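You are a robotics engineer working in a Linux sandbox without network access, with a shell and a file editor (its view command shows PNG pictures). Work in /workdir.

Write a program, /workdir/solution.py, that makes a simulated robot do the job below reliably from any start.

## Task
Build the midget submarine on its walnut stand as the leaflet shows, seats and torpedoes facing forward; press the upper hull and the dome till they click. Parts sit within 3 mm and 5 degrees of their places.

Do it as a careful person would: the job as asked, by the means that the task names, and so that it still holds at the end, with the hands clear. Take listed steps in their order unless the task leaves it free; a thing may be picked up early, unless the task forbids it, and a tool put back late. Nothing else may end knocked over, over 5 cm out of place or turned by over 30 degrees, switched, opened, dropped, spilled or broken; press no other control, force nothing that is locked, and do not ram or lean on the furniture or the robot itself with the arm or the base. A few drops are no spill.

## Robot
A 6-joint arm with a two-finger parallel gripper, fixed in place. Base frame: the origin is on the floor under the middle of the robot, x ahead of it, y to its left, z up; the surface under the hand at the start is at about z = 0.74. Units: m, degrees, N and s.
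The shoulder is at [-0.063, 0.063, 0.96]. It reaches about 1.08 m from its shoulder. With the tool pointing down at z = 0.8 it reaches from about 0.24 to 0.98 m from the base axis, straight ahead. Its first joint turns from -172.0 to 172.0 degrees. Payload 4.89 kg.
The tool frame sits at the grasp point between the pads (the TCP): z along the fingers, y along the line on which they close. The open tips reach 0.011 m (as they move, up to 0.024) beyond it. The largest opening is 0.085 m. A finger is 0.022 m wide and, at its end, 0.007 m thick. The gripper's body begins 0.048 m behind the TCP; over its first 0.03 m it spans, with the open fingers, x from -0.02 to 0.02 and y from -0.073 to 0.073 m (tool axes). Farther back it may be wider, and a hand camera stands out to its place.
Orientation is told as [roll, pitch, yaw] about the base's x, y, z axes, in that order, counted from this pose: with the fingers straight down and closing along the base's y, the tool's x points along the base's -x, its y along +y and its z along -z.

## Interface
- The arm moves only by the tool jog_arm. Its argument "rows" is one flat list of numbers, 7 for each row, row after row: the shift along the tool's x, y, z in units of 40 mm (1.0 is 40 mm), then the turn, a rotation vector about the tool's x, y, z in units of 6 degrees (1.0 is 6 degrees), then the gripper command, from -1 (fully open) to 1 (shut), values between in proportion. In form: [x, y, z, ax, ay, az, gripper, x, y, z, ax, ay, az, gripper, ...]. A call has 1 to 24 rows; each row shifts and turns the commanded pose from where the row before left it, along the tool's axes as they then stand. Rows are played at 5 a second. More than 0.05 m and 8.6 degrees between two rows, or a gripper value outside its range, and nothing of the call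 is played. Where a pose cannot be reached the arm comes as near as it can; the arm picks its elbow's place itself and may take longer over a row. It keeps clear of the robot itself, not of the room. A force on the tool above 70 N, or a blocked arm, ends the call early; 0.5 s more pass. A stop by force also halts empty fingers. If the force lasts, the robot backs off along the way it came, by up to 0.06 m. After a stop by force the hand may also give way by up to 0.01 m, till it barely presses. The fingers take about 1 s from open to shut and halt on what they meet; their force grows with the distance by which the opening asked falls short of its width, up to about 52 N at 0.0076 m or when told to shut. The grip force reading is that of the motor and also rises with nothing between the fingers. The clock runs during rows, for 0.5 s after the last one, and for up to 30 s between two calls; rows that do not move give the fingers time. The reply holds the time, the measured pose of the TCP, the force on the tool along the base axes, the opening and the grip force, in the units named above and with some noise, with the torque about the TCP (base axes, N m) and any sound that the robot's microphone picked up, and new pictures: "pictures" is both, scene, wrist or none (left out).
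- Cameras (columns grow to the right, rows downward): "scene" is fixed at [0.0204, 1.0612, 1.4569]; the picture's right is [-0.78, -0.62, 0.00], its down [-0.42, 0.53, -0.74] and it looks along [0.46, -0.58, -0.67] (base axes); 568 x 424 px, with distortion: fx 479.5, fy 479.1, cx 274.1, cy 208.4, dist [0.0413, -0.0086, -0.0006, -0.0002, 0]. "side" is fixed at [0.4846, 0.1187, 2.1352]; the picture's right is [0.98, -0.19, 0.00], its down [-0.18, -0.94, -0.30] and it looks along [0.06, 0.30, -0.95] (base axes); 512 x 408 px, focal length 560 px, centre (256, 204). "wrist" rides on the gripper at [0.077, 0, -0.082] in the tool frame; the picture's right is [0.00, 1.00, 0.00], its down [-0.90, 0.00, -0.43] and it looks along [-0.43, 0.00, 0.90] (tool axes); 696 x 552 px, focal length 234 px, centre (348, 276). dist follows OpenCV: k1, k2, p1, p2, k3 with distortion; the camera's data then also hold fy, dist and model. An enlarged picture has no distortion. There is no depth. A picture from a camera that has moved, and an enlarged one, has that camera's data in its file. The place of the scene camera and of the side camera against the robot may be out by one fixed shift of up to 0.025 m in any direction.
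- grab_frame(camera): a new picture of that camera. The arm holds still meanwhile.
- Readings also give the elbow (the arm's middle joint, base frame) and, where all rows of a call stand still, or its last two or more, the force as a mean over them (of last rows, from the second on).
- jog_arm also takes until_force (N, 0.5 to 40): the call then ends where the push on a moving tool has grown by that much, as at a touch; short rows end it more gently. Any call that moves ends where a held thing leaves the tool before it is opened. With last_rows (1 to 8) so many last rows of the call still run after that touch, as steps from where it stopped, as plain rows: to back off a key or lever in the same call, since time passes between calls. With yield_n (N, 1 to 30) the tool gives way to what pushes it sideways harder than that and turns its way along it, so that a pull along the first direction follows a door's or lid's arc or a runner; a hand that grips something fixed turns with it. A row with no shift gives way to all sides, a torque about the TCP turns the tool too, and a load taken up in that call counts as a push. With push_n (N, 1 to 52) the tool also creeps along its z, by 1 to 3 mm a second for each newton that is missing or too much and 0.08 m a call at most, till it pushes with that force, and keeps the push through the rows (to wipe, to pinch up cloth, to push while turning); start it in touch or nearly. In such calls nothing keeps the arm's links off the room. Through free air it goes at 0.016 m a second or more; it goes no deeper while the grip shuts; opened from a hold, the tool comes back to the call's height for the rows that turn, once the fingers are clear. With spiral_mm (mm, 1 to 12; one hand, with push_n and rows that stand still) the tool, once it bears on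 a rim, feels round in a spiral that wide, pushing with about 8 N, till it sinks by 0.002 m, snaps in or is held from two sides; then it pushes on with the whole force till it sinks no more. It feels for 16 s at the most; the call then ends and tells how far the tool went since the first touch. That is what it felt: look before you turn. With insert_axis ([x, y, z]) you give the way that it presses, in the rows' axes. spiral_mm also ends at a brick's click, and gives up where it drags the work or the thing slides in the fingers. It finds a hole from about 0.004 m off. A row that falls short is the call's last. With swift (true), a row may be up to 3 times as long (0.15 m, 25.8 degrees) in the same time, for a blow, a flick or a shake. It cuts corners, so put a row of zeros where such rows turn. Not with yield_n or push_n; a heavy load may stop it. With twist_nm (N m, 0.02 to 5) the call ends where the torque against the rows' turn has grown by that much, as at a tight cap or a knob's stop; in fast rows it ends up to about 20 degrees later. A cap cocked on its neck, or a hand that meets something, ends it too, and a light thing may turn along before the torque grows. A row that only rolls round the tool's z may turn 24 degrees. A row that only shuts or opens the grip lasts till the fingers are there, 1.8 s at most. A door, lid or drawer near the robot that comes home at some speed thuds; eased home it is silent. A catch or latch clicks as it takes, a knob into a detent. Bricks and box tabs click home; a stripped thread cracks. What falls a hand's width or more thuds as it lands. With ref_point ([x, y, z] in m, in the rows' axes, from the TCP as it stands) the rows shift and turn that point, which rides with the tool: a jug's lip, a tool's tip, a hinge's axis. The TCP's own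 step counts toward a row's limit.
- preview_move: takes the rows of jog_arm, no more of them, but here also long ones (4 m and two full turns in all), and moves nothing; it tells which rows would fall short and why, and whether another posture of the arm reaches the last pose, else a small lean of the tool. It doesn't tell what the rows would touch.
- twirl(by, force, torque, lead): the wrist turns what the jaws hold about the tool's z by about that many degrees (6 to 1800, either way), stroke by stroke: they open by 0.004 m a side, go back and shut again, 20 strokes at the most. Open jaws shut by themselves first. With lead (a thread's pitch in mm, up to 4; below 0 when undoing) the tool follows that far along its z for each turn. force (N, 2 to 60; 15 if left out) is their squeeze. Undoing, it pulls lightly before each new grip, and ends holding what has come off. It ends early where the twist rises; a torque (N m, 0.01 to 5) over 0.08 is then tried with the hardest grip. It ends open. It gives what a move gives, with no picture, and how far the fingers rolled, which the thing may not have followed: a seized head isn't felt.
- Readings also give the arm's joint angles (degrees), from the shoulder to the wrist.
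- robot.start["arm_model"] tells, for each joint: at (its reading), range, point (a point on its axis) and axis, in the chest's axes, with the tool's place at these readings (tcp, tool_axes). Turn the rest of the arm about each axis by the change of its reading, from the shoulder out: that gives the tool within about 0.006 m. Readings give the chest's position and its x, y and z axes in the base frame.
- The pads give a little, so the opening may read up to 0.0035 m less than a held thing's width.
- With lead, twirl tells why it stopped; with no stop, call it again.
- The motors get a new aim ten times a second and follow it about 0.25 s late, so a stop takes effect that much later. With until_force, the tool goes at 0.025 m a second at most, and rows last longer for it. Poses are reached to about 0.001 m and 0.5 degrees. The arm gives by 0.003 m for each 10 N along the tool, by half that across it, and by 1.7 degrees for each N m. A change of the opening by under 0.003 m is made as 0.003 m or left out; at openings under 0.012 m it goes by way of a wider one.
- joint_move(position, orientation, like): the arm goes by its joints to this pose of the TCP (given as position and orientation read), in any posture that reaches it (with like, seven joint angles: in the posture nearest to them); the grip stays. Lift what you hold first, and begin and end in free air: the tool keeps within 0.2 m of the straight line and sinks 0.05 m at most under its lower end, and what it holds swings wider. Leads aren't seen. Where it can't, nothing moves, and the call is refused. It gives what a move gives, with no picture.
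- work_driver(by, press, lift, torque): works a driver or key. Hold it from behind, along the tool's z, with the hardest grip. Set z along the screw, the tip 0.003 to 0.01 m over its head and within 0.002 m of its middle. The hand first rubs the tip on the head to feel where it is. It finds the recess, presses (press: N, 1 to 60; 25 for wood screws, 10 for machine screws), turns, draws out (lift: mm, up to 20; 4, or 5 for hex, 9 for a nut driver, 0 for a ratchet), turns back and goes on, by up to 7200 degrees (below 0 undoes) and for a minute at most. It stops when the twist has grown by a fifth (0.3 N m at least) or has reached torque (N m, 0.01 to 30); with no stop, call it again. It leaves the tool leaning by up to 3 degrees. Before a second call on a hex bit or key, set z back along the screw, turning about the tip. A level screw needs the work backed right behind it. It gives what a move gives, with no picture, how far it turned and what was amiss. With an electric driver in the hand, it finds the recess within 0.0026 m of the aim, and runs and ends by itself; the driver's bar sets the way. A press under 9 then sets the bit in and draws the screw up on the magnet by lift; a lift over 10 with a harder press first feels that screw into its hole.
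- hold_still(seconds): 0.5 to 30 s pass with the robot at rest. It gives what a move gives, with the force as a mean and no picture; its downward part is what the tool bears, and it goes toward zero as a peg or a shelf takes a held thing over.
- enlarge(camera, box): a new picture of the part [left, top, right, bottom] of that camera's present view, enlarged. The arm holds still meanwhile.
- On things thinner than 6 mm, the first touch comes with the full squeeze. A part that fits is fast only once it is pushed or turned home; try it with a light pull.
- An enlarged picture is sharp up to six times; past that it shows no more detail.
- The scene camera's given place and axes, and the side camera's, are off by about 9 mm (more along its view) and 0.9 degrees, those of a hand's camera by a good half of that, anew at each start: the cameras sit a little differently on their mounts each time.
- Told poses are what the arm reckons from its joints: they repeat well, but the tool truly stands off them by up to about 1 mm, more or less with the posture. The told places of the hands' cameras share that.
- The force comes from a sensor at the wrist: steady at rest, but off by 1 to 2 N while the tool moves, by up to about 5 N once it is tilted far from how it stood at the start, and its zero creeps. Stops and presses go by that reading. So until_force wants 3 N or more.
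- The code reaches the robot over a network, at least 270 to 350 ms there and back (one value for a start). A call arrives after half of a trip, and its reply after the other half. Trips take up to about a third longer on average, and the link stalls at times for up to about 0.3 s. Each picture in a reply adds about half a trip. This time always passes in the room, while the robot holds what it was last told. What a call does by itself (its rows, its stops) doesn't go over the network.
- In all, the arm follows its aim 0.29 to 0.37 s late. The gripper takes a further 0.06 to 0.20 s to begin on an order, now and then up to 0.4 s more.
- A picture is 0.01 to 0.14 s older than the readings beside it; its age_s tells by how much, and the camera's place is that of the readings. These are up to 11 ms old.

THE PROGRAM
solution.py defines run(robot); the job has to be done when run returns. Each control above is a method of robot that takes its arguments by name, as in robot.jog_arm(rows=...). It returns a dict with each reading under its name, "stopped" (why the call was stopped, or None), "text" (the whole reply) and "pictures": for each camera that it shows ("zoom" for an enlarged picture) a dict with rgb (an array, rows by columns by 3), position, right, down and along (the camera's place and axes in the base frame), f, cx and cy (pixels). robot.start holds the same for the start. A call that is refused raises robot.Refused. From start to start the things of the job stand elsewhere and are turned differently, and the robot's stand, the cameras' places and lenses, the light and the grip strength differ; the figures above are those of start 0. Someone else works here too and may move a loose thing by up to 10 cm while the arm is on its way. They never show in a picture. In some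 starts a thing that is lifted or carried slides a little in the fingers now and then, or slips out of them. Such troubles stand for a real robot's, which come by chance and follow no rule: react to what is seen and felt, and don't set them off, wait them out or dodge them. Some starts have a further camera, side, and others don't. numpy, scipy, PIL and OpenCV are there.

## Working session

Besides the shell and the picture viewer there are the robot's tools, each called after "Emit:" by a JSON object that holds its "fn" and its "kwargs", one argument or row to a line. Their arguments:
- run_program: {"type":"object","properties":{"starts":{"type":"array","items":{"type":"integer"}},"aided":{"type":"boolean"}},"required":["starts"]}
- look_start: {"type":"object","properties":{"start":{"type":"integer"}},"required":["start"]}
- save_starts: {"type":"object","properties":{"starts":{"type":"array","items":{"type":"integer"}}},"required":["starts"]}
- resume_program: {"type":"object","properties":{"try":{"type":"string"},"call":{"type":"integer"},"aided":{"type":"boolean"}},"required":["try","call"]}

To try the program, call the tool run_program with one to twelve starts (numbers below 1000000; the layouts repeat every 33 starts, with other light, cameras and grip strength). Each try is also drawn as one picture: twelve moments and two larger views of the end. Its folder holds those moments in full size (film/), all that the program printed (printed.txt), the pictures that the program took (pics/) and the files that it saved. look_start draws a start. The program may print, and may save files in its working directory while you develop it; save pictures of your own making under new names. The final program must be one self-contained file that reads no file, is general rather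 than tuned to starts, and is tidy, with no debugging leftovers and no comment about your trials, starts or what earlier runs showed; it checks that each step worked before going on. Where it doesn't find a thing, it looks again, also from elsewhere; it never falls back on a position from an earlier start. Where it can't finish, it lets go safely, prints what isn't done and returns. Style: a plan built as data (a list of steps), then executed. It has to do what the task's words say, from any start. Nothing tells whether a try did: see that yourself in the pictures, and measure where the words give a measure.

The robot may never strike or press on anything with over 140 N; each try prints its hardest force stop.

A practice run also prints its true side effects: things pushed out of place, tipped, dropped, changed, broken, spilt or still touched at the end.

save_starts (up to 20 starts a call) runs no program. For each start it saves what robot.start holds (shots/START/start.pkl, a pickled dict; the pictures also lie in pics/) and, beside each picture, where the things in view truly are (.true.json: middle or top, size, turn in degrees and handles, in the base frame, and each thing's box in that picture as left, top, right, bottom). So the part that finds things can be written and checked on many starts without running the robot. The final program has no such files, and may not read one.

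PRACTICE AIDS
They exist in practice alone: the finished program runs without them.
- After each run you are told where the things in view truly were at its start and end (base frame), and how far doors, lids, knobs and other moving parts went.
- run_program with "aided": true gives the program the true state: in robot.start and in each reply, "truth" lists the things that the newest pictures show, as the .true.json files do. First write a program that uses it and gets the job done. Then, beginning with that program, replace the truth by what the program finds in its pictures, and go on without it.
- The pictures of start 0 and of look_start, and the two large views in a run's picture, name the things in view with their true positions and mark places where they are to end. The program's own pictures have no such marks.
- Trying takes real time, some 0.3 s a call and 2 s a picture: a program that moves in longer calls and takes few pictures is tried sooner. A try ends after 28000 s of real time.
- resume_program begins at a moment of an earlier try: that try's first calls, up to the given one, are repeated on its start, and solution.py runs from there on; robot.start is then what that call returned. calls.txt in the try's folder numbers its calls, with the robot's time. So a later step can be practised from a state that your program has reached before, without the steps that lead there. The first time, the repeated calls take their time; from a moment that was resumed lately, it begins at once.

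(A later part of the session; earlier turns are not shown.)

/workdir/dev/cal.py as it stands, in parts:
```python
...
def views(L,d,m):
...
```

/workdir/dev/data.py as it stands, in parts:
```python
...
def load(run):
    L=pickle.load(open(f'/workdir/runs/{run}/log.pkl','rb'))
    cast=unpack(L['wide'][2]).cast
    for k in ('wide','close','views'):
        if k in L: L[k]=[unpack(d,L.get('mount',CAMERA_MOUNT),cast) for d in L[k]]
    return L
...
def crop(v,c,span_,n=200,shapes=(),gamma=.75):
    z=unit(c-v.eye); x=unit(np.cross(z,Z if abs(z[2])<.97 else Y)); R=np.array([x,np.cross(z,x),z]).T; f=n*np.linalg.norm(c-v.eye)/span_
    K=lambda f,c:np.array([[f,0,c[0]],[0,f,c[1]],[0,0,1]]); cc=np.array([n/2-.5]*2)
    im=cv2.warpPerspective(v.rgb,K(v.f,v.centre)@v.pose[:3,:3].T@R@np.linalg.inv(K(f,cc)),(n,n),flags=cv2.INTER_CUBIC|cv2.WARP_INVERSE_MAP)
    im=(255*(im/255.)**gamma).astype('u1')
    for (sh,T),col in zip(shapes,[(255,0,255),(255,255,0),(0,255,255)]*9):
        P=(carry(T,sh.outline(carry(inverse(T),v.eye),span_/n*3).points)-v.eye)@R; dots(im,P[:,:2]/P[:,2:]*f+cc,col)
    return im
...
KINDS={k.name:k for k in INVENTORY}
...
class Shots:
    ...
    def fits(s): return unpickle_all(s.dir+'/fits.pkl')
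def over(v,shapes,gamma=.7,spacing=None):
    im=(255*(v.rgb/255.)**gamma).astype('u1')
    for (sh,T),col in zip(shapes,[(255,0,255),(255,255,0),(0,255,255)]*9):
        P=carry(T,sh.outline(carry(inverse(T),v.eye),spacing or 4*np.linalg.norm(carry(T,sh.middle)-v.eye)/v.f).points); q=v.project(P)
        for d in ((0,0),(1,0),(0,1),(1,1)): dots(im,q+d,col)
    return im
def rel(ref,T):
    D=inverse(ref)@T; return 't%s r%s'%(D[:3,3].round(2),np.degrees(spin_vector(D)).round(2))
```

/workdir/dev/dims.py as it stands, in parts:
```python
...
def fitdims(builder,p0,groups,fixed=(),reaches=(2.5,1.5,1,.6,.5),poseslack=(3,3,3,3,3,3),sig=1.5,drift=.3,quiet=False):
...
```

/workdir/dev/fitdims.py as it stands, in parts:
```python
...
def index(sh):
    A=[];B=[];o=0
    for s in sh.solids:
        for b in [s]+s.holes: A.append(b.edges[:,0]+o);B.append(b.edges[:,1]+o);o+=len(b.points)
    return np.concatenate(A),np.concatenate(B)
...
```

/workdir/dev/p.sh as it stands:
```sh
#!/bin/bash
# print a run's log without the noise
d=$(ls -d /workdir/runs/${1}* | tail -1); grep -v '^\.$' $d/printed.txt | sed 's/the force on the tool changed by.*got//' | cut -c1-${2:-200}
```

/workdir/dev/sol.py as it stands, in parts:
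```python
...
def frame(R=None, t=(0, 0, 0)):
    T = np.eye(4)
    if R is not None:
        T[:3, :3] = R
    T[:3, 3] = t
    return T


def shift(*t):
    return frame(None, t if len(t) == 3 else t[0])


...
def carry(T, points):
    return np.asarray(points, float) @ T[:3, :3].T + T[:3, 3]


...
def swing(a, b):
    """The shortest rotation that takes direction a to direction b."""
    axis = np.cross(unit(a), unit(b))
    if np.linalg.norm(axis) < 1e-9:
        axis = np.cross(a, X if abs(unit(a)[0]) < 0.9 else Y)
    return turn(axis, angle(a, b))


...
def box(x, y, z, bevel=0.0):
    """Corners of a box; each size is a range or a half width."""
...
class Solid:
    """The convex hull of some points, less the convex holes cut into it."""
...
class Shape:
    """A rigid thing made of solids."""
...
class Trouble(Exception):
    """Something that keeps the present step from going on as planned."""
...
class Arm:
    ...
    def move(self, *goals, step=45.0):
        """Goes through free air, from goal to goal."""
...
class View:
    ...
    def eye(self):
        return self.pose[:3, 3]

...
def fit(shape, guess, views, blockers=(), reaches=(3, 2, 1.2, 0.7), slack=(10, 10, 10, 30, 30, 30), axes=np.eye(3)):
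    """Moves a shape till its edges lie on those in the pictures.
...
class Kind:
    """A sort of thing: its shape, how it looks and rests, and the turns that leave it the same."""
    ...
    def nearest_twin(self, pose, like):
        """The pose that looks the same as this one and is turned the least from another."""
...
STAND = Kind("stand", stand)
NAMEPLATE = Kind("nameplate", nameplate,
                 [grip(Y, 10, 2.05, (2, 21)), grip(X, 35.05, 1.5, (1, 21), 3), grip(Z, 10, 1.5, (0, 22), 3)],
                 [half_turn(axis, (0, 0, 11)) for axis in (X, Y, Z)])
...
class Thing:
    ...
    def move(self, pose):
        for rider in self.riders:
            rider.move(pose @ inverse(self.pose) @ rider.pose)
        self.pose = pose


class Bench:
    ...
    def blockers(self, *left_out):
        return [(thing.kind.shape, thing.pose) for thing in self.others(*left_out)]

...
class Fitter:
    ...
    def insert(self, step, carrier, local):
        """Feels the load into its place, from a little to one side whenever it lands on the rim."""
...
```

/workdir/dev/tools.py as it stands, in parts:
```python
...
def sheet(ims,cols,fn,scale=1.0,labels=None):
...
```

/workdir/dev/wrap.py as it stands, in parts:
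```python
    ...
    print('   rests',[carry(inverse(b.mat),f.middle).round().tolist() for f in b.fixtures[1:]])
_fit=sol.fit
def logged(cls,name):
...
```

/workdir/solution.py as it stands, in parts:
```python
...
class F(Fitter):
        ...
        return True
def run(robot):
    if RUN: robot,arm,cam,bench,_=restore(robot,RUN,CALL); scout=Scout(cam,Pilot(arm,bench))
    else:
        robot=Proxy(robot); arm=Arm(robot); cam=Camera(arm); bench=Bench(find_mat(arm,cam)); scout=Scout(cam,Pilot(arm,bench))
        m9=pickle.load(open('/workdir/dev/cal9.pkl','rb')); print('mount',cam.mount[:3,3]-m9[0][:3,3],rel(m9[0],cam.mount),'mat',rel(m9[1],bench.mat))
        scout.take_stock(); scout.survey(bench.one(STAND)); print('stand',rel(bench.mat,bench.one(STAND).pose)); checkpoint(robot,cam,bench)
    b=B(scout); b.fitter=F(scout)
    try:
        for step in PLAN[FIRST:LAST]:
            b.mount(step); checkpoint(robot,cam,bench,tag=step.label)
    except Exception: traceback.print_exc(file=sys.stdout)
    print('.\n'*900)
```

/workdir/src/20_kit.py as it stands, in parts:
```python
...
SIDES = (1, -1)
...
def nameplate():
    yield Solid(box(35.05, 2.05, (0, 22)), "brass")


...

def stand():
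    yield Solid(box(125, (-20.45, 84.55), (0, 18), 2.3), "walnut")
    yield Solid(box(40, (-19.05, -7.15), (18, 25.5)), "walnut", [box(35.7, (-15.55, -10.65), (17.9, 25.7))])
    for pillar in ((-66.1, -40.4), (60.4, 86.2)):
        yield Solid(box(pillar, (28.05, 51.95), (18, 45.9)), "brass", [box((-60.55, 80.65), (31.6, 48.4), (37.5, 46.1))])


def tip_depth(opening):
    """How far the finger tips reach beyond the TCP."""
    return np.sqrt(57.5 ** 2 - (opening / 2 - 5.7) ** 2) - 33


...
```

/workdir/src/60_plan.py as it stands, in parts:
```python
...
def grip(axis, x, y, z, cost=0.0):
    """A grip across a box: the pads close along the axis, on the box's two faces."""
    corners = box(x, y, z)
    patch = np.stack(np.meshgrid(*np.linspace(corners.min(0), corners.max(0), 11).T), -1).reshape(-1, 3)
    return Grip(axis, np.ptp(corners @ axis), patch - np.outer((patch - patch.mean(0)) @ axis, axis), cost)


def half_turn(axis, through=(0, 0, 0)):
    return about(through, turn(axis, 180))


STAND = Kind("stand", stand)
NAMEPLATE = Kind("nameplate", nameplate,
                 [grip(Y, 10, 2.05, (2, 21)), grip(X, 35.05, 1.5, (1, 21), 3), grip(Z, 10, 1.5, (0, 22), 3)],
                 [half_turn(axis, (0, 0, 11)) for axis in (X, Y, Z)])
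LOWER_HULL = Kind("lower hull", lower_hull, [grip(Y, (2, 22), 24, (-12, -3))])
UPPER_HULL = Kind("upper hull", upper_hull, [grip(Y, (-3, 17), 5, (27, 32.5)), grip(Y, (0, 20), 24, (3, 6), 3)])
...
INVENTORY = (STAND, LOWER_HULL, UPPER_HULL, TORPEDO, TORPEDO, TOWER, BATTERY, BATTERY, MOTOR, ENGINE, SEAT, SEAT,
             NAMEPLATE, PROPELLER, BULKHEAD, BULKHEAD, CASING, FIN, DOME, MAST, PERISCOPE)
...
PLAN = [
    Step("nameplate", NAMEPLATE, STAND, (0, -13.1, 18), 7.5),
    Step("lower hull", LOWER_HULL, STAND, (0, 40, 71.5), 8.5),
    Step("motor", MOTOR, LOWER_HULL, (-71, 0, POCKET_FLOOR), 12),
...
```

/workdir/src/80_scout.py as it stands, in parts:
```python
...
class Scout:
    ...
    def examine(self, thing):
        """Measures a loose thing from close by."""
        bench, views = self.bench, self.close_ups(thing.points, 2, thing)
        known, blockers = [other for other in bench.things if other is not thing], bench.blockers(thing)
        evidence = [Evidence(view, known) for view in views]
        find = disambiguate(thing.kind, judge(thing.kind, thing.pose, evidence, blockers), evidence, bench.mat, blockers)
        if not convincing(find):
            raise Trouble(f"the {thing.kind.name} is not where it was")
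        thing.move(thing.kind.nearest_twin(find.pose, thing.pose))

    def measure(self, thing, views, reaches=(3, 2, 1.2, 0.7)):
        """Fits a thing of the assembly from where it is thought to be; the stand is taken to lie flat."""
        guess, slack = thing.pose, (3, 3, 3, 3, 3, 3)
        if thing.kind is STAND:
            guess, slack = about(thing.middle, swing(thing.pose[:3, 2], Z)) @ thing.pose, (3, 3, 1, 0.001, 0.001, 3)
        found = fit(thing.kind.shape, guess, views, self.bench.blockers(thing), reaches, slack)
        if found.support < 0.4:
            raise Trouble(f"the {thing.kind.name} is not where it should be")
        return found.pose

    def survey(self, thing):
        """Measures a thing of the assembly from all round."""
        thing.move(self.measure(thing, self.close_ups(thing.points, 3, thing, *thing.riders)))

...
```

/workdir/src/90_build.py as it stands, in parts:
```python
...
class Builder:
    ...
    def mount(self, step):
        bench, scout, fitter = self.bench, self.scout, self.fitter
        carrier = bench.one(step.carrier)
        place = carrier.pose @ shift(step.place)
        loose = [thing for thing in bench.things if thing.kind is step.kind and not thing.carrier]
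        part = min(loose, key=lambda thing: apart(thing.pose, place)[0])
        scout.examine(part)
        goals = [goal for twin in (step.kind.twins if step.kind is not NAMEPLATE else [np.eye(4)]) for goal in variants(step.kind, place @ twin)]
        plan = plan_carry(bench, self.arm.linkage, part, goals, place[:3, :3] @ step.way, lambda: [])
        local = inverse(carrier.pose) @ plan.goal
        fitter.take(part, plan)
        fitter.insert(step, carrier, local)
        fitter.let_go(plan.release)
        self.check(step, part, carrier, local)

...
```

```bash
cd /workdir; dev/p.sh 019 170 | grep -v "stopped in row"
```

```text
mount [-0.12  0.1  -0.57] t[ 0.1   0.36 -0.45] r[ 0.01  0.01 -0.05] mat t[-0.06  0.    0.5 ] r[0.   0.   0.06]
    measure stand #60: t[ 0.06  0.32 -2.46] r[ 0.   -0.    0.15] sup 0.45 len 1705
stand t[-5.08  0.01  0.1 ] r[ 0.   -0.   -0.03]
== checkpoint 60  t=108 cpu=30
nameplate cost 0.0 w 4.1 open 14/10 tilt 0 tip [0.   0.   8.31] axis [0. 1. 0.]
    sight nameplate #66: t[ 0.05 -0.15  0.01] r[ 0.   -0.   -0.07] sup 0.74 len 147
  op 4.0
    sight_load nameplate #71: t[0.09 0.11 0.  ] r[-0.    0.02 -0.04] sup 0.90 len 89
    sight stand #72: t[-0.22  0.06 -0.01] r[ 0.   -0.   -0.06] sup 0.47 len 311
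  in t[ 0.1  -0.14  9.17] r[-0.    0.12  0.06]
  in t[-0.1   0.31  8.97] r[-0.    0.12  0.06]
  in t[ 0.21 -0.29  8.97] r[-0.    0.12  0.06]
    sight_load nameplate #83: t[0.06 0.01 0.  ] r[ 0.    0.01 -0.03] sup 0.89 len 91
    sight stand #84: t[-0.04  0.11 -0.  ] r[0.   0.   0.01] sup 0.47 len 304
  in t[ 0.03 -0.06  9.28] r[0.   0.12 0.02]
  in t[-0.09  0.07  9.48] r[ 0.1  -0.18  0.12]
  in t[-0.37 -0.57  8.78] r[-0.1   0.52  0.12]
    sight_load nameplate #96: t[ 0.06 -0.02  0.  ] r[ 0.    0.03 -0.03] sup 0.93 len 91
    sight stand #97: t[-0.41  0.27 -0.02] r[ 0. -0.  0.] sup 0.45 len 311
  in t[0.21 0.01 9.1 ] r[0.   0.15 0.08]
  in t[0.22 0.61 8.9 ] r[0.   0.15 0.08]
  in t[-0.09 -0.45  9.  ] r[0.   0.15 0.08]
    sight_load nameplate #111: t[ 0.03 -0.02  0.  ] r[ 0.    0.03 -0.02] sup 0.92 len 92
    sight stand #112: t[ 0.13 -0.15 -0.  ] r[ 0.    0.   -0.04] sup 0.47 len 301
  in t[0.53 0.53 9.11] r[ 0.1  -0.32  0.1 ]
  in t[-0.08 -0.19  9.  ] r[-0.1   0.18  0.1 ]
  in t[0.28 0.03 9.2 ] r[-0.1  -0.12  0.1 ]
Traceback (most recent call last):
  File "solution.py", line 39, in run
    b.mount(step); checkpoint(robot,cam,bench,tag=step.label)
    ~~~~~~~^^^^^^
  File "/workdir/dev/sol.py", line 1861, in mount
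    fitter.insert(step, carrier, local)
    ~~~~~~~~~~~~~^^^^^^^^^^^^^^^^^^^^^^
  File "/workdir/dev/sol.py", line 1829, in insert
    raise Trouble("it does not go into its place")
sol.Trouble: it does not go into its place
```

```bash
cd /workdir; cat > /tmp/t.py <<'E'
import sys; sys.path.insert(0,'/workdir/dev')
from data import *
S=Shots('019'); f=S.fits[0]; V=[S[n] for n in f['views']]; ck=pickle.load(open('runs/019_start9/ck60.pkl','rb')); mat=ck['bench']['mat']
bl=[(KINDS[n].shape,P) for n,P in f['bench'] if n!='stand']
print(rel(mat,f['guess']))
for off in ((-5,0),(-3,0),(0,0),(3,0),(5,0),(0,3),(0,-3),(0,5),(0,-5)):
  for reaches in ((3,2,1.2,.7),(7,5,3,2,1.2,.7)):
    t=time.time(); r=fit(STAND.shape,mat@shift(*off,0),V,bl,reaches,(5,5,.2,.001,.001,3)); print(off,reaches[0],rel(mat,r.pose),'%.2f %.1fs'%(r.support,time.time()-t))
r=fit(STAND.shape,mat,V,bl,reaches,(5,5,.2,.001,.001,3))
sheet([over(v,[(STAND.shape,r.pose)],spacing=2) for v in V[:2]],2,'/tmp/a.png',1)
E
python /tmp/t.py
```

```text
t[-5.15 -0.31  2.56] r[-0.    0.   -0.18]
(-5, 0) 3 t[-6.48  0.02 -0.01] r[ 0.   -0.   -0.05] 0.46 0.1s
(-5, 0) 7 t[-0.32  0.03 -0.08] r[-0.   -0.   -0.04] 0.66 0.1s
(-3, 0) 3 t[-0.31  0.03 -0.08] r[-0.   -0.   -0.04] 0.66 0.1s
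(-3, 0) 7 t[-0.32  0.03 -0.09] r[-0.   -0.   -0.04] 0.66 0.1s
(0, 0) 3 t[-0.31  0.03 -0.09] r[-0.   -0.   -0.04] 0.66 0.1s
(0, 0) 7 t[-0.31  0.03 -0.08] r[-0.   -0.   -0.04] 0.66 0.1s
(3, 0) 3 t[-0.25  0.04 -0.06] r[ 0.   -0.   -0.04] 0.67 0.1s
(3, 0) 7 t[-0.31  0.03 -0.09] r[-0.   -0.   -0.04] 0.66 0.1s
(5, 0) 3 t[ 5.37  0.01 -0.02] r[ 0.   -0.   -0.03] 0.44 0.1s
(5, 0) 7 t[-0.31  0.03 -0.08] r[-0.   -0.   -0.04] 0.66 0.1s
(0, 3) 3 t[-0.47  3.5  -0.18] r[-0.   0.  -0.2] 0.36 0.1s
(0, 3) 7 t[-0.31  0.03 -0.09] r[-0.   -0.   -0.04] 0.66 0.1s
(0, -3) 3 t[-0.09 -2.23 -0.52] r[0.   0.   0.11] 0.39 0.1s
(0, -3) 7 t[-0.31  0.03 -0.09] r[-0.   -0.   -0.04] 0.66 0.1s
(0, 5) 3 t[-0.36  3.93 -0.06] r[ 0.   -0.   -0.04] 0.39 0.1s
(0, 5) 7 t[-0.37  0.55 -0.25] r[0.   0.   0.07] 0.38 0.1s
(0, -5) 3 t[-0.25 -3.93 -0.07] r[-0.    0.    0.02] 0.30 0.1s
(0, -5) 7 t[-0.39 -0.54 -0.  ] r[0.   0.   0.18] 0.49 0.1s
```

View /tmp/a.png

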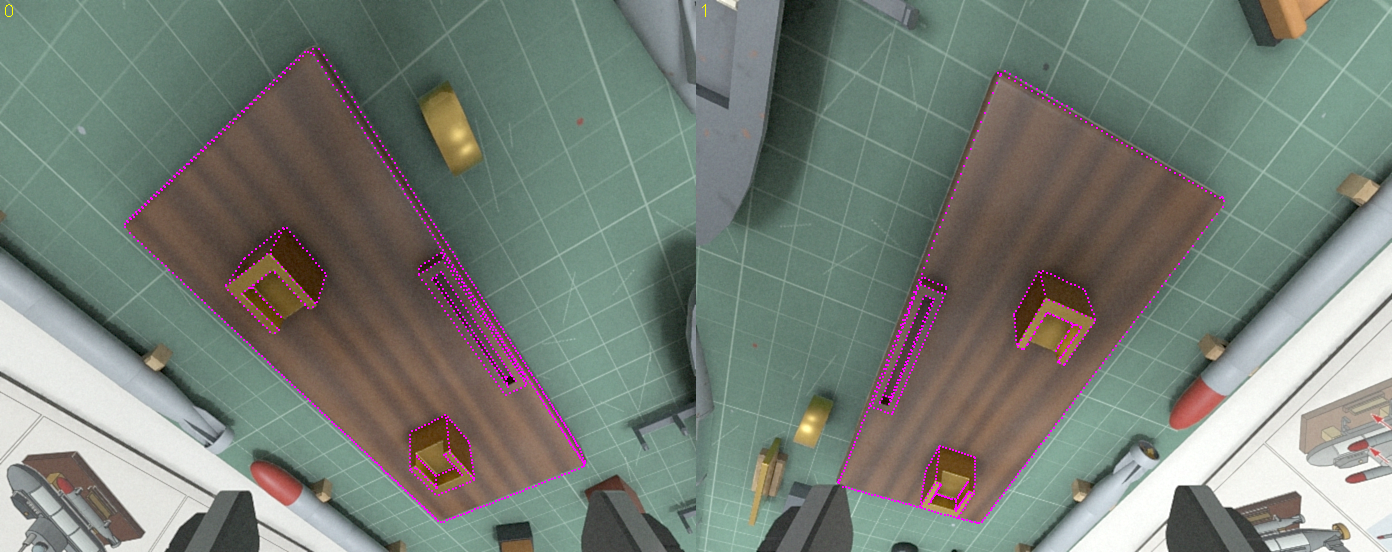

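```bash
cd /workdir; cat > /tmp/t.py <<'E'
import sys; sys.path.insert(0,'/workdir/dev')
from data import *
S=Shots('019'); ck=pickle.load(open('runs/019_start9/ck60.pkl','rb')); mat=ck['bench']['mat']; F=S.fits
print(rel(mat,F[1]['pose'])); print(sorted(S.meta)[-12:])
S7=Shots('017'); F7=S7.fits
sheet([over(S[62],[(NAMEPLATE.shape,F[1]['pose'])],spacing=2),over(S[71],[(NAMEPLATE.shape,F[2]['pose'])],spacing=2),over(S7[177],[]),over(S7[179],[])],2,'/tmp/a.png',1)
E
python /tmp/t.py
```

```text
t[150.03 -64.84   1.26] r[ 0.2  -0.   -0.02]
[60, 62, 64, 66, 71, 72, 83, 84, 96, 97, 111, 112]
```

View /tmp/a.png

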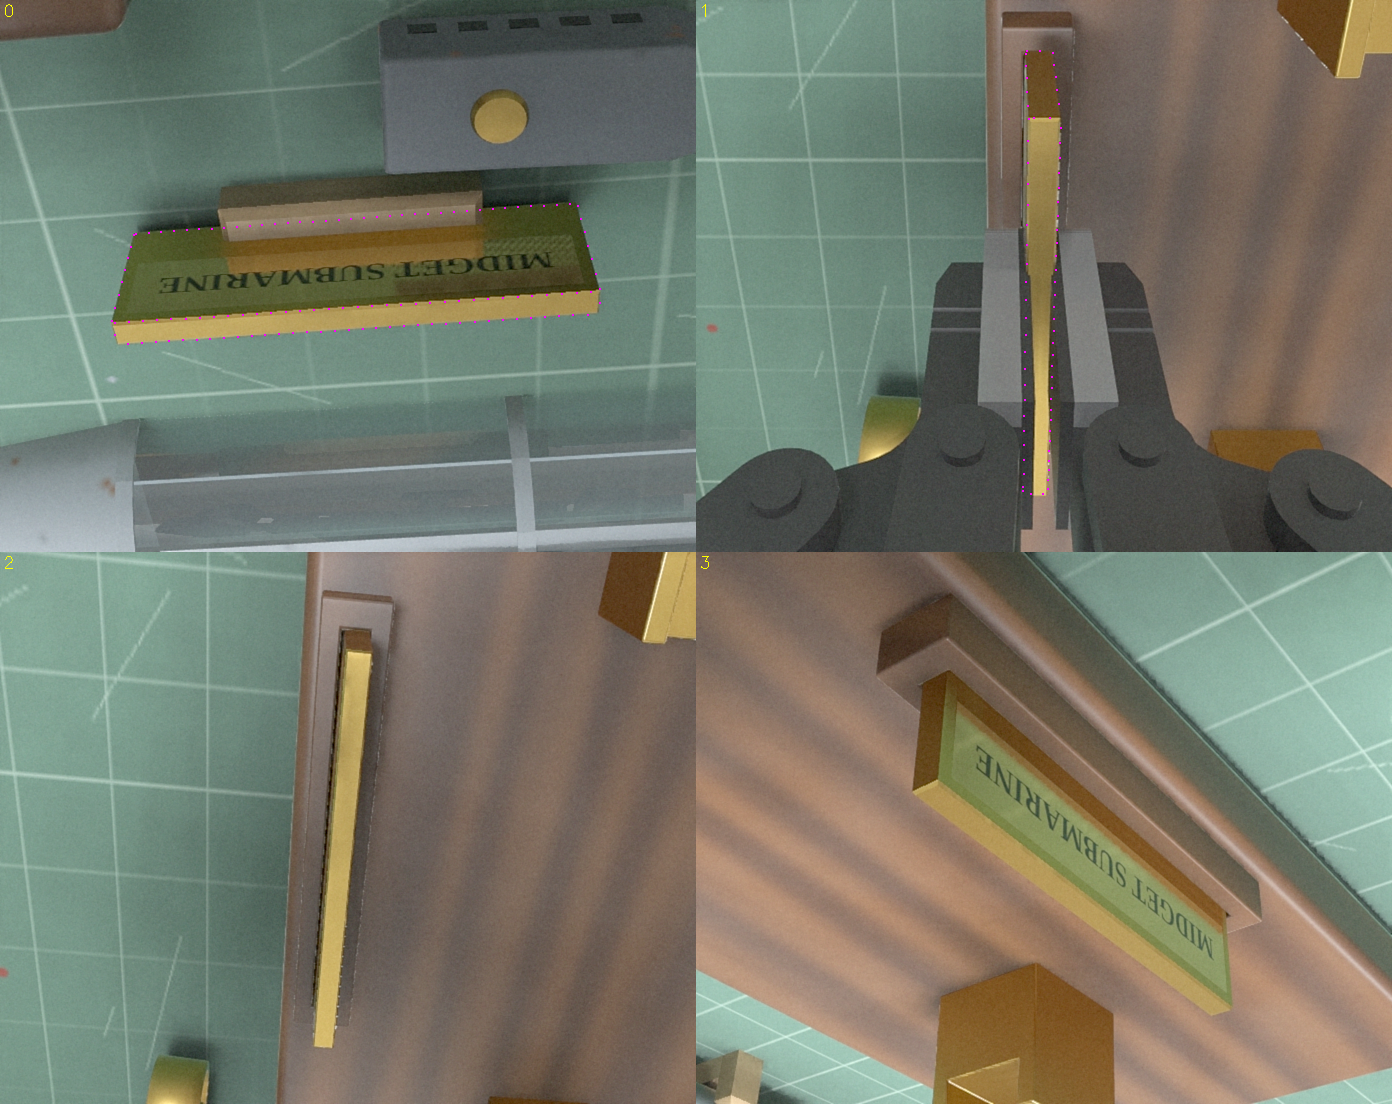

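```bash
cd /workdir; cat > /tmp/t.py <<'E'
import sys; sys.path.insert(0,'/workdir/dev')
from dims import *
m,mat=pickle.load(open('dev/cal9.pkl','rb'))
def get(run,ns):
    S=Shots(run); V=[S[n] for n in ns if n in S.meta]
    for v in V: v.pose=v.tool@m
    return V
def pl(hx,t,z0,z1): yield Solid(box(hx,t,(z0,z1)),'brass')
P=mat@shift(150,-65,0)
rests=[(Shape([Solid(box(21,(y-2,y+2),(-2,7)),'wood') for y in (-4.3,4.3)]),P)]
V=get('016',(135,141,147,154,160,166,172))+get('014',(137,139,141))+get('019',(62,64,66))
p,ps,dr,sh=fitdims(pl,dict(hx=35,t=2,z0=0.5,z1=23),[(P,V,rests)],reaches=(2.5,1.5,1,.6),poseslack=(1,1,.01,.1,.1,.3),drift=.15); print(rel(mat,ps[0]))
ims=[crop(v,carry(P,(0,0,11)),90,340,[(sh,ps[0])]) for v in V[:12]]
def st(x0,x1,y0,y1,h,bev,b0,b1,by,bw,bh,s0,s1,sw,p0,p1,p2,p3,pw,ph,k0,k1,kw,kz,py):
    yield Solid(box((x0,x1),(y0,y1),(0,h),bev),"walnut")
    yield Solid(box((b0,b1),(by-bw,by+bw),(h,bh)),"walnut",[box((s0,s1),(by-sw,by+sw),(h-.1,bh+.2))])
    for pillar in ((p0,p1),(p2,p3)):
        yield Solid(box(pillar,(py-pw,py+pw),(h,ph)),"brass",[box((k0,k1),(py-kw,py+kw),(kz,ph+.2))])
p0=dict(x0=-125,x1=125,y0=-20.4,y1=84.6,h=18,bev=2.3,b0=-40,b1=40,by=-13,bw=6,bh=25.5,s0=-35.7,s1=35.7,sw=2.4,p0=-66,p1=-40,p2=60,p3=86,pw=12,ph=46,k0=-60.4,k1=80.4,kw=8.4,kz=38,py=40)
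ck=pickle.load(open('runs/009_start9/ck129.pkl','rb')); bl=[(KINDS[n].shape,P) for n,P,_,_ in ck['bench']['things'] if n!='stand']
p,poses,dr,sh=fitdims(st,p0,[(mat,get('016',range(179))+get('017',range(136)),bl)],fixed=('py',),poseslack=(1,1,.01,.01,.01,.2),sig=.7,reaches=(1.5,1,.6,.5),drift=.15); print(rel(mat,poses[0]))
sheet(ims,4,'/tmp/a.png',1)
E
python /tmp/t.py
```

```text
pl hx=34.96(0.08) t=2.04(0.03) z0=1.26(0.19) z1=23.40(0.11) sup 0.81 drift rms [0.05 0.06 0.05]
t[149.82 -64.79   0.  ] r[0.01 0.   0.03]
st x0=-124.91(0.27) x1=124.86(0.25) y0=-20.85(0.12) y1=84.74(0.12) h=18.13(0.10) bev=3.00(0.28) b0=-39.99(0.23) b1=39.84(0.25) by=-13.09(0.06) bw=5.89(0.04) bh=25.68(0.09) s0=-35.60(0.29) s1=35.55(0.29) sw=2.46(0.04) p0=-65.91(0.22) p1=-40.18(0.22) p2=60.20(0.23) p3=85.98(0.23) pw=11.87(0.04) ph=45.77(0.08) k0=-60.41(0.22) k1=80.43(0.22) kw=8.34(0.04) kz=37.19(0.11) sup 0.72 drift rms [0.04 0.03 0.02]
t[-0.3   0.17 -0.  ] r[ 0.   -0.   -0.01]
```

View /tmp/a.png

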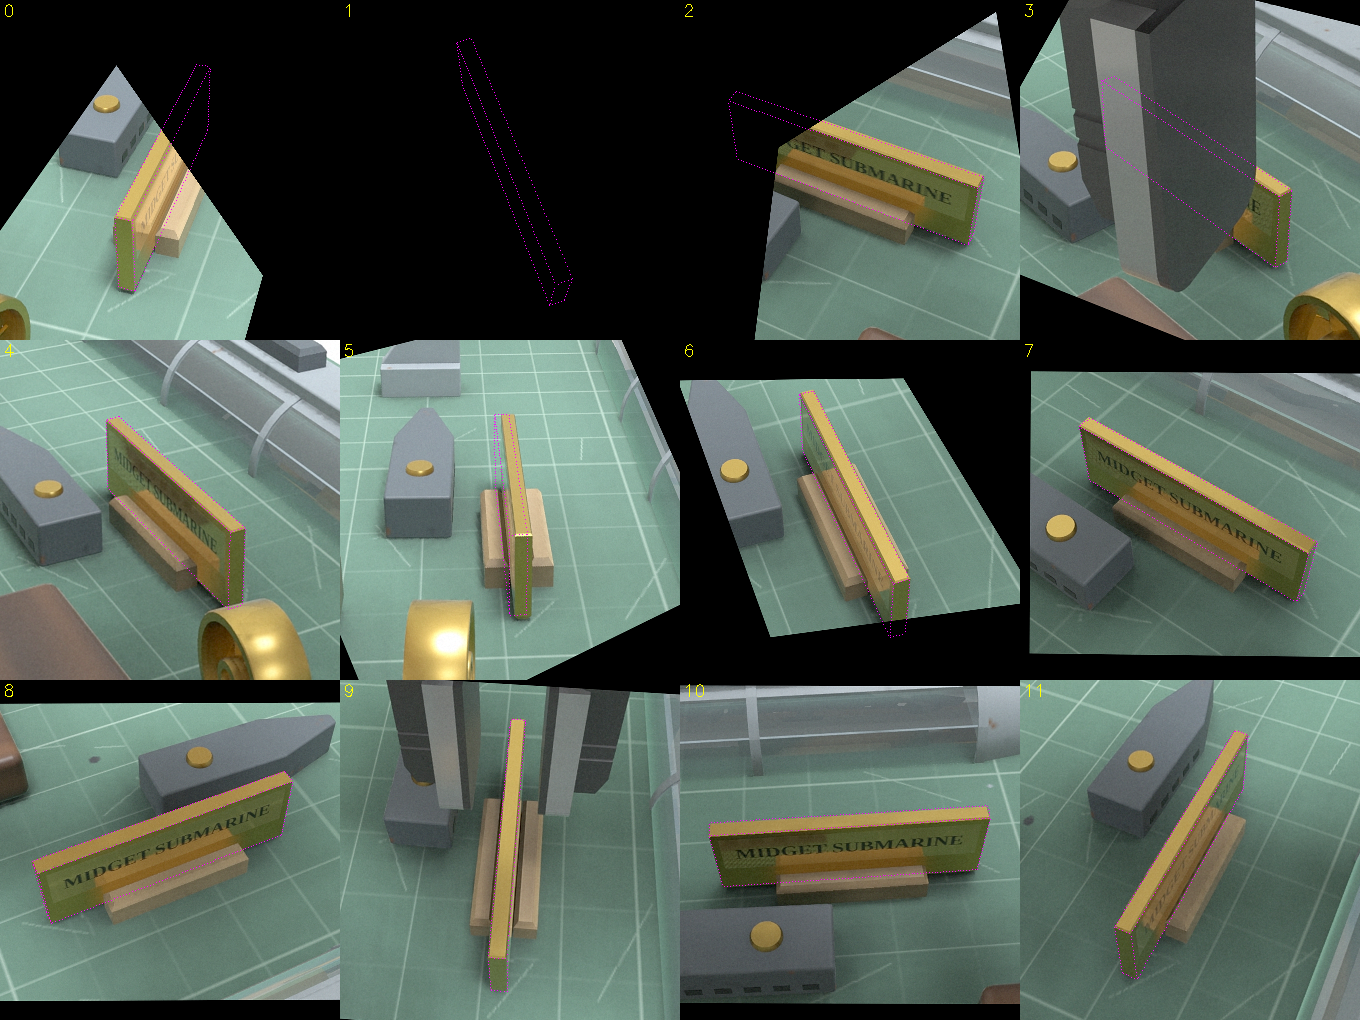

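```bash
cd /workdir; cat > dev/ed.py <<'E'
def sub(fn,a,b,n=1):
    fn='/workdir/'+fn; s=open(fn).read(); assert a in s,(fn,a); open(fn,'w').write(s.replace(a,b) if n==0 else s.replace(a,b,n))
def cut(fn,a,b,new):
    """replace from marker a up to (not including) marker b; b=None: to the end"""
    fn='/workdir/'+fn; s=open(fn).read(); i=s.index(a); j=len(s) if b is None else s.index(b,i+1); open(fn,'w').write(s[:i]+new+s[j:])
E
python - <<'E'
import sys; sys.path.insert(0,'/workdir/dev')
from ed import *
sub('src/20_kit.py','Solid(box(35.05, 2.05, (0, 22)), "brass")','Solid(np.r_[box(35, 2.04, (1.35, 23.4)), box(34, 1, (0, 0))], "brass")')
cut('src/20_kit.py','def stand():','def tip_depth','''def stand():
    yield Solid(box(124.9, (-20.75, 84.7), (0, 18.1), 2.8), "walnut")
    yield Solid(box(39.9, (-19, -7.2), (18.1, 25.7)), "walnut", [box(35.6, (-15.55, -10.65), (18, 25.9))])
    for pillar in ((-65.9, -40.2), (60.2, 86)):
        yield Solid(box(pillar, (28.1, 51.9), (18.1, 45.8)), "brass", [box((-60.4, 80.4), (31.65, 48.35), (37.2, 46))])


''')
cut('src/60_plan.py','NAMEPLATE =','LOWER_HULL =','''NAMEPLATE = Kind("nameplate", nameplate,
                 [grip(Y, 10, 2.04, (3, 22.5)), grip(X, 35, 1.5, (2.5, 22.5), 3), grip(Z, 10, 1, (0, 23.4), 3)],
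                 [half_turn(Z)])
''')
sub('src/60_plan.py','(0, -13.1, 18), 7.5','(0, -13.1, 18.1), 7.6')
sub('src/60_plan.py','(0, 40, 71.5), 8.5','(0, 40, 71.2), 8.6')
sub('src/90_build.py','(step.kind.twins if step.kind is not NAMEPLATE else [np.eye(4)])','step.kind.twins')
open('/workdir/src/50_fit.py','a').write('''

def best_fit(shape, guess, views, blockers, hops, **options):
    """Fits from the guess, and again from beside the best fit so far, since edges may catch on their neighbours."""
    best = fit(shape, guess, views, blockers, **options)
    for hop in hops:
        trial = fit(shape, hop @ best.pose, views, blockers, **options)
        if trial.support > best.support + 0.02:
            best = trial
    return best


def hops_along(*axes, lengths=(3, 6, 3)):
    return [shift(axis * length * side) for length in lengths for axis in axes for side in SIDES]
''')
cut('src/80_scout.py','    def measure(','    def survey(','''    def measure(self, thing, views):
        """Fits a thing from where it is thought to be; the stand is taken to lie flat on the mat."""
        guess, slack, axes = thing.pose, (4, 4, 4, 5, 5, 5), thing.pose[:3, :3].T
        if thing.kind is STAND:
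            guess, slack, axes = swing(guess[:3, 2], Z) @ frame(guess[:3, :3]), (4, 4, 0.3, 0.001, 0.001, 3), axes[:2]
            guess[:3, 3] = *thing.pose[:2, 3], self.bench.mat[2, 3]
        found = best_fit(thing.kind.shape, guess, views, self.bench.blockers(thing), hops_along(*axes), slack=slack)
        if found.support < 0.4:
            raise Trouble(f"the {thing.kind.name} is not where it should be")
        return found.pose

''')
sub('src/80_scout.py','''        thing.move(thing.kind.nearest_twin(find.pose, thing.pose))
''','''        thing.move(thing.kind.nearest_twin(find.pose, thing.pose))
        thing.move(self.measure(thing, views))
''')
cut('dev/wrap.py','_fit=sol.fit',None,'''def logged(cls,name,fn):
    f=getattr(cls,name); inner=getattr(sol,fn)
    def g(self,*a,**k):
        def fit2(shape,guess,views,*b,**c):
            r=inner(shape,guess,views,*b,**c); kn=next((k.name for k in INVENTORY if k.shape is shape),'?'); print('    %s %s #%s: %s sup %.2f len %d'%(name,kn,views[-1].n,rel(guess,r.pose),r.support,r.length))
            with open('fits.pkl','ab') as fh: pickle.dump(dict(name=name,kind=kn,guess=guess,pose=r.pose,views=[v.n for v in views],bench=[(t.kind.name,t.pose) for t in self.bench.things]),fh)
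            return r
        setattr(sol,fn,fit2)
        try: return f(self,*a,**k)
        finally: setattr(sol,fn,inner)
    setattr(cls,name,g)
for n,fn in (('sight','fit'),('sight_load','fit'),('measure','best_fit')): logged(Scout,n,fn)
def tolog(): sys.stdout=open('log.txt','w',buffering=1)
''')
sub('solution.py',"    print('.\\n'*900)\n","")
sub('solution.py',"def run(robot):\n","def run(robot):\n    tolog()\n")
E
cat > dev/p.sh <<'E'
#!/bin/bash
# print a run's log without the noise
d=$(ls -d /workdir/runs/${1}* | tail -1); sed 's/the force on the tool changed by.*got//' $d/log.txt | grep -v "stopped in row [0-9]*:  \[\]" | cut -c1-${2:-200}
E
./build.sh
```

```text
(no output)
```

Emit:
{"fn": "run_program", "kwargs": {
  "starts": [9]
}}

```text
start 9: the program ran to its end; ended at 244 s after 122 calls; force stops 0; side effects: none; picture: runs/020_start9/film.png
truly, at the start (base frame, m): lower hull middle [0.376, 0.564, 0.77], turned -45.0 degrees; blue electric motor middle [0.4, 0.676, 0.764], turned -134.0 degrees; green diesel engine middle [0.479, 0.726, 0.764], turned 146.0 degrees; cream bulkhead middle [0.518, 0.793, 0.766], turned -45.0 degrees; crew seat middle [0.5, 0.678, 0.764], turned 112.0 degrees; red battery bank middle [0.449, 0.62, 0.762], turned 144.0 degrees; cream bulkhead middle [0.468, 0.843, 0.766], turned -45.0 degrees; crew seat middle [0.458, 0.783, 0.764], turned -176.0 degrees; red battery bank middle [0.371, 0.795, 0.762], turned 43.0 degrees; conning tower middle [0.827, 0.239, 0.769], turned -141.0 degrees; silver periscope middle [0.85, 0.355, 0.785], turned -45.0 degrees; black air mast middle [0.791, 0.436, 0.772], turned 35.0 degrees; bow casing middle [0.696, 0.346, 0.756], turned -47.0 degrees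; tail fin middle [0.752, 0.293, 0.767], turned 44.0 degrees; ring propeller middle [0.613, 0.421, 0.764], turned 41.0 degrees; red-nosed torpedo middle [0.619, 0.692, 0.765], turned -45.0 degrees
truly, at the end (base frame, m): lower hull middle [0.378, 0.563, 0.77], turned -45.0 degrees; blue electric motor middle [0.4, 0.676, 0.764], turned -134.0 degrees; green diesel engine middle [0.479, 0.726, 0.764], turned 147.0 degrees; cream bulkhead middle [0.518, 0.793, 0.766], turned -45.0 degrees; crew seat middle [0.5, 0.678, 0.764], turned 112.0 degrees; red battery bank middle [0.449, 0.62, 0.762], turned 144.0 degrees; cream bulkhead middle [0.468, 0.843, 0.766], turned -45.0 degrees; crew seat middle [0.458, 0.783, 0.764], turned -176.0 degrees; red battery bank middle [0.371, 0.796, 0.762], turned 43.0 degrees; conning tower middle [0.827, 0.239, 0.769], turned -141.0 degrees; silver periscope middle [0.85, 0.355, 0.785], turned -45.0 degrees; black air mast middle [0.791, 0.436, 0.772], turned 35.0 degrees; bow casing middle [0.696, 0.347, 0.756], turned -47.0 degrees; tail fin middle [0.752, 0.294, 0.767], turned 44.0 degrees; ring propeller middle [0.613, 0.421, 0.764], turned 41.0 degrees; red-nosed torpedo middle [0.619, 0.692, 0.765], turned -45.0 degrees
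```

```bash
cd /workdir; dev/p.sh 020 190
```

```text
mount [ 0.04  0.15 -0.36] t[ 0.15  0.13 -0.34] r[-0.04 -0.   -0.06] mat t[-0.01  0.04  0.31] r[0.   0.   0.07]
    measure stand #60: t[-0.18  0.01 -0.07] r[-0.    0.    0.23] sup 0.67 len 1729
stand t[-0.59 -0.01 -0.07] r[-0.    0.   -0.04]
== checkpoint 60  t=121 cpu=43
    measure nameplate #64: t[-0.    0.01 -0.  ] r[ 0.03  0.02 -0.  ] sup 0.85 len 211
nameplate cost 0.0 w 4.1 open 14/10 tilt 0 tip [ 0.   -0.    8.41] axis [ 0. -1.  0.]
    sight nameplate #67: t[ 0.08 -0.22  0.  ] r[-0.   -0.   -0.08] sup 0.76 len 144
  op 4.0
    sight_load nameplate #72: t[ 0.07  0.05 -0.  ] r[-0.01  0.02 -0.05] sup 0.84 len 102
    sight stand #73: t[-0.04 -0.25  0.  ] r[ 0.    0.   -0.01] sup 0.65 len 441
  in t[0.18 0.16 1.87] r[-0.01  0.08  0.21]
  push 1.8:3 1.8:8 1.8:8 1.5:13 1.4:14 1.4:18 1.4:20 1.3:24 1.3:26 1.3:30 1.3:33 1.3:34 0.6:37 -0.6:37 -0.6:41 -0.6:44 -0.6:48 t[ 0.66  1.15 -0.63] r[-0.01 -0.02  0.01]
  pull -0.6:14 -0.6:6 -0.6:2 -0.6:-0 0.3:-2 1.7:-1 2.6:-2
  again t[ 0.44  0.24 -0.63] r[-0.11 -0.12  0.01]
    sight_load nameplate #105: t[-0.07 -0.2   0.  ] r[ 0.   -0.1  -0.03] sup 0.71 len 88
    measure stand #112: t[ 0.24  0.62 -0.06] r[ 0.   -0.    0.01] sup 0.68 len 663
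    measure nameplate #112: t[-4.88  1.05 -2.92] r[0.   3.4  0.41] sup 0.79 len 137
  RESULT nameplate t[-4.74  0.47 -3.58] r[-0.1   3.19  0.37]
== checkpoint 112 nameplate t=218 cpu=48
    measure lower hull #116: t[ 0.   -0.02  0.02] r[ 0.02 -0.01 -0.01] sup 0.70 len 2602
lower hull cost 0.0 w 48.0 open 58/54 tilt 0 tip [ 12.   0. -13.] axis [ 0. -1.  0.]
    sight lower hull #118: t[ 0.03 -0.39  0.  ] r[-0.   -0.   -0.03] sup 0.68 len 2380
  op 47.7
   #122 jog_arm t=243.4 {} 11 [445.6 544.6 863.2] [-0.4, -0.1, 135.0] F [-0.5, 1.2, -0.5] M [-0.18, -0.03, 0.01] op 0.04 0.0 | stopped in row 4: the held thing left the tool; the commanded p
Traceback (most recent call last):
  File "solution.py", line 40, in run
    b.mount(step); checkpoint(robot,cam,bench,tag=step.label)
    ~~~~~~~^^^^^^
  File "/workdir/dev/sol.py", line 1877, in mount
    fitter.insert(step, carrier, local)
    ~~~~~~~~~~~~~^^^^^^^^^^^^^^^^^^^^^^
  File "/workdir/dev/sol.py", line 1833, in insert
    self.pilot.travel(back @ carrier.pose @ local @ arm.hold)
    ~~~~~~~~~~~~~~~~~^^^^^^^^^^^^^^^^^^^^^^^^^^^^^^^^^^^^^^^^
  File "/workdir/dev/sol.py", line 1613, in travel
    return self.arm.move(up, over, goal)
           ~~~~~~~~~~~~~^^^^^^^^^^^^^^^^
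  File "/workdir/dev/sol.py", line 596, in move
    raise Trouble(stopped or "the arm fell short of its aim")
sol.Trouble: stopped in row 4: the held thing left the tool; the commanded pose is now the measured one
```

```bash
cd /workdir; cat > /tmp/t.py <<'E'
import sys; sys.path.insert(0,'/workdir/dev')
from data import *
S=Shots('020'); F={(f['name'],f['kind'],f['views'][-1]):f for f in S.fits}
a=F['sight_load','nameplate',72]; b=F['sight_load','nameplate',105]; c=F['measure','nameplate',112]; st=F['measure','stand',112]['pose']
for n,f in ((72,a),(105,b)):
    v=S[n]; v.screens.pop(); 
    for dz in (0,2):
        r=fit(NAMEPLATE.shape,f['guess']@shift(0,0,dz),[v],(),(2.5,1.5,1,.6),(5,5,5,.1,2,.1)); print(n,dz,rel(f['guess'],r.pose),r.support)
V=[S[n] for n in c['views']]
for dz in (0,1,2,3):
    r=fit(NAMEPLATE.shape,st@shift(0,-13.1,18.1+dz),V,[(STAND.shape,st)]); print(dz,rel(st@shift(0,-13.1,18.1),r.pose),r.support,r.length)
sheet([over(S[72],[(NAMEPLATE.shape,a['pose'])],spacing=2),over(S[105],[(NAMEPLATE.shape,b['pose'])],spacing=2)]+[over(v,[(NAMEPLATE.shape,c['pose']),(NAMEPLATE.shape,r.pose)],spacing=1.5) for v in V],2,'/tmp/a.png',.9)
E
python /tmp/t.py
```

```text
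72 0 t[-0.03 -0.   -0.11] r[-0.14  0.13 -0.05] 0.837811958768547
72 2 t[ 0.04  0.01 -0.02] r[-0.13  0.12 -0.05] 0.8448228520767489
105 0 t[0.64 0.14 2.9 ] r[ 0.34 -0.34 -0.04] 0.6592044316333733
105 2 t[0.82 0.18 3.1 ] r[ 0.42 -0.42 -0.04] 0.6802079127464316
0 t[-1.21  0.42  0.25] r[1.14 1.38 0.03] 0.7475570615285049 169.27741958761067
1 t[-1.18  0.41  0.26] r[1.15 1.35 0.03] 0.7473844042045631 170.01662229323344
2 t[-1.2   0.42  0.27] r[1.15 1.37 0.04] 0.7442411739361187 170.75582499885618
3 t[-1.17  0.41  0.28] r[1.15 1.34 0.03] 0.7433002026533485 170.75582499885618
```

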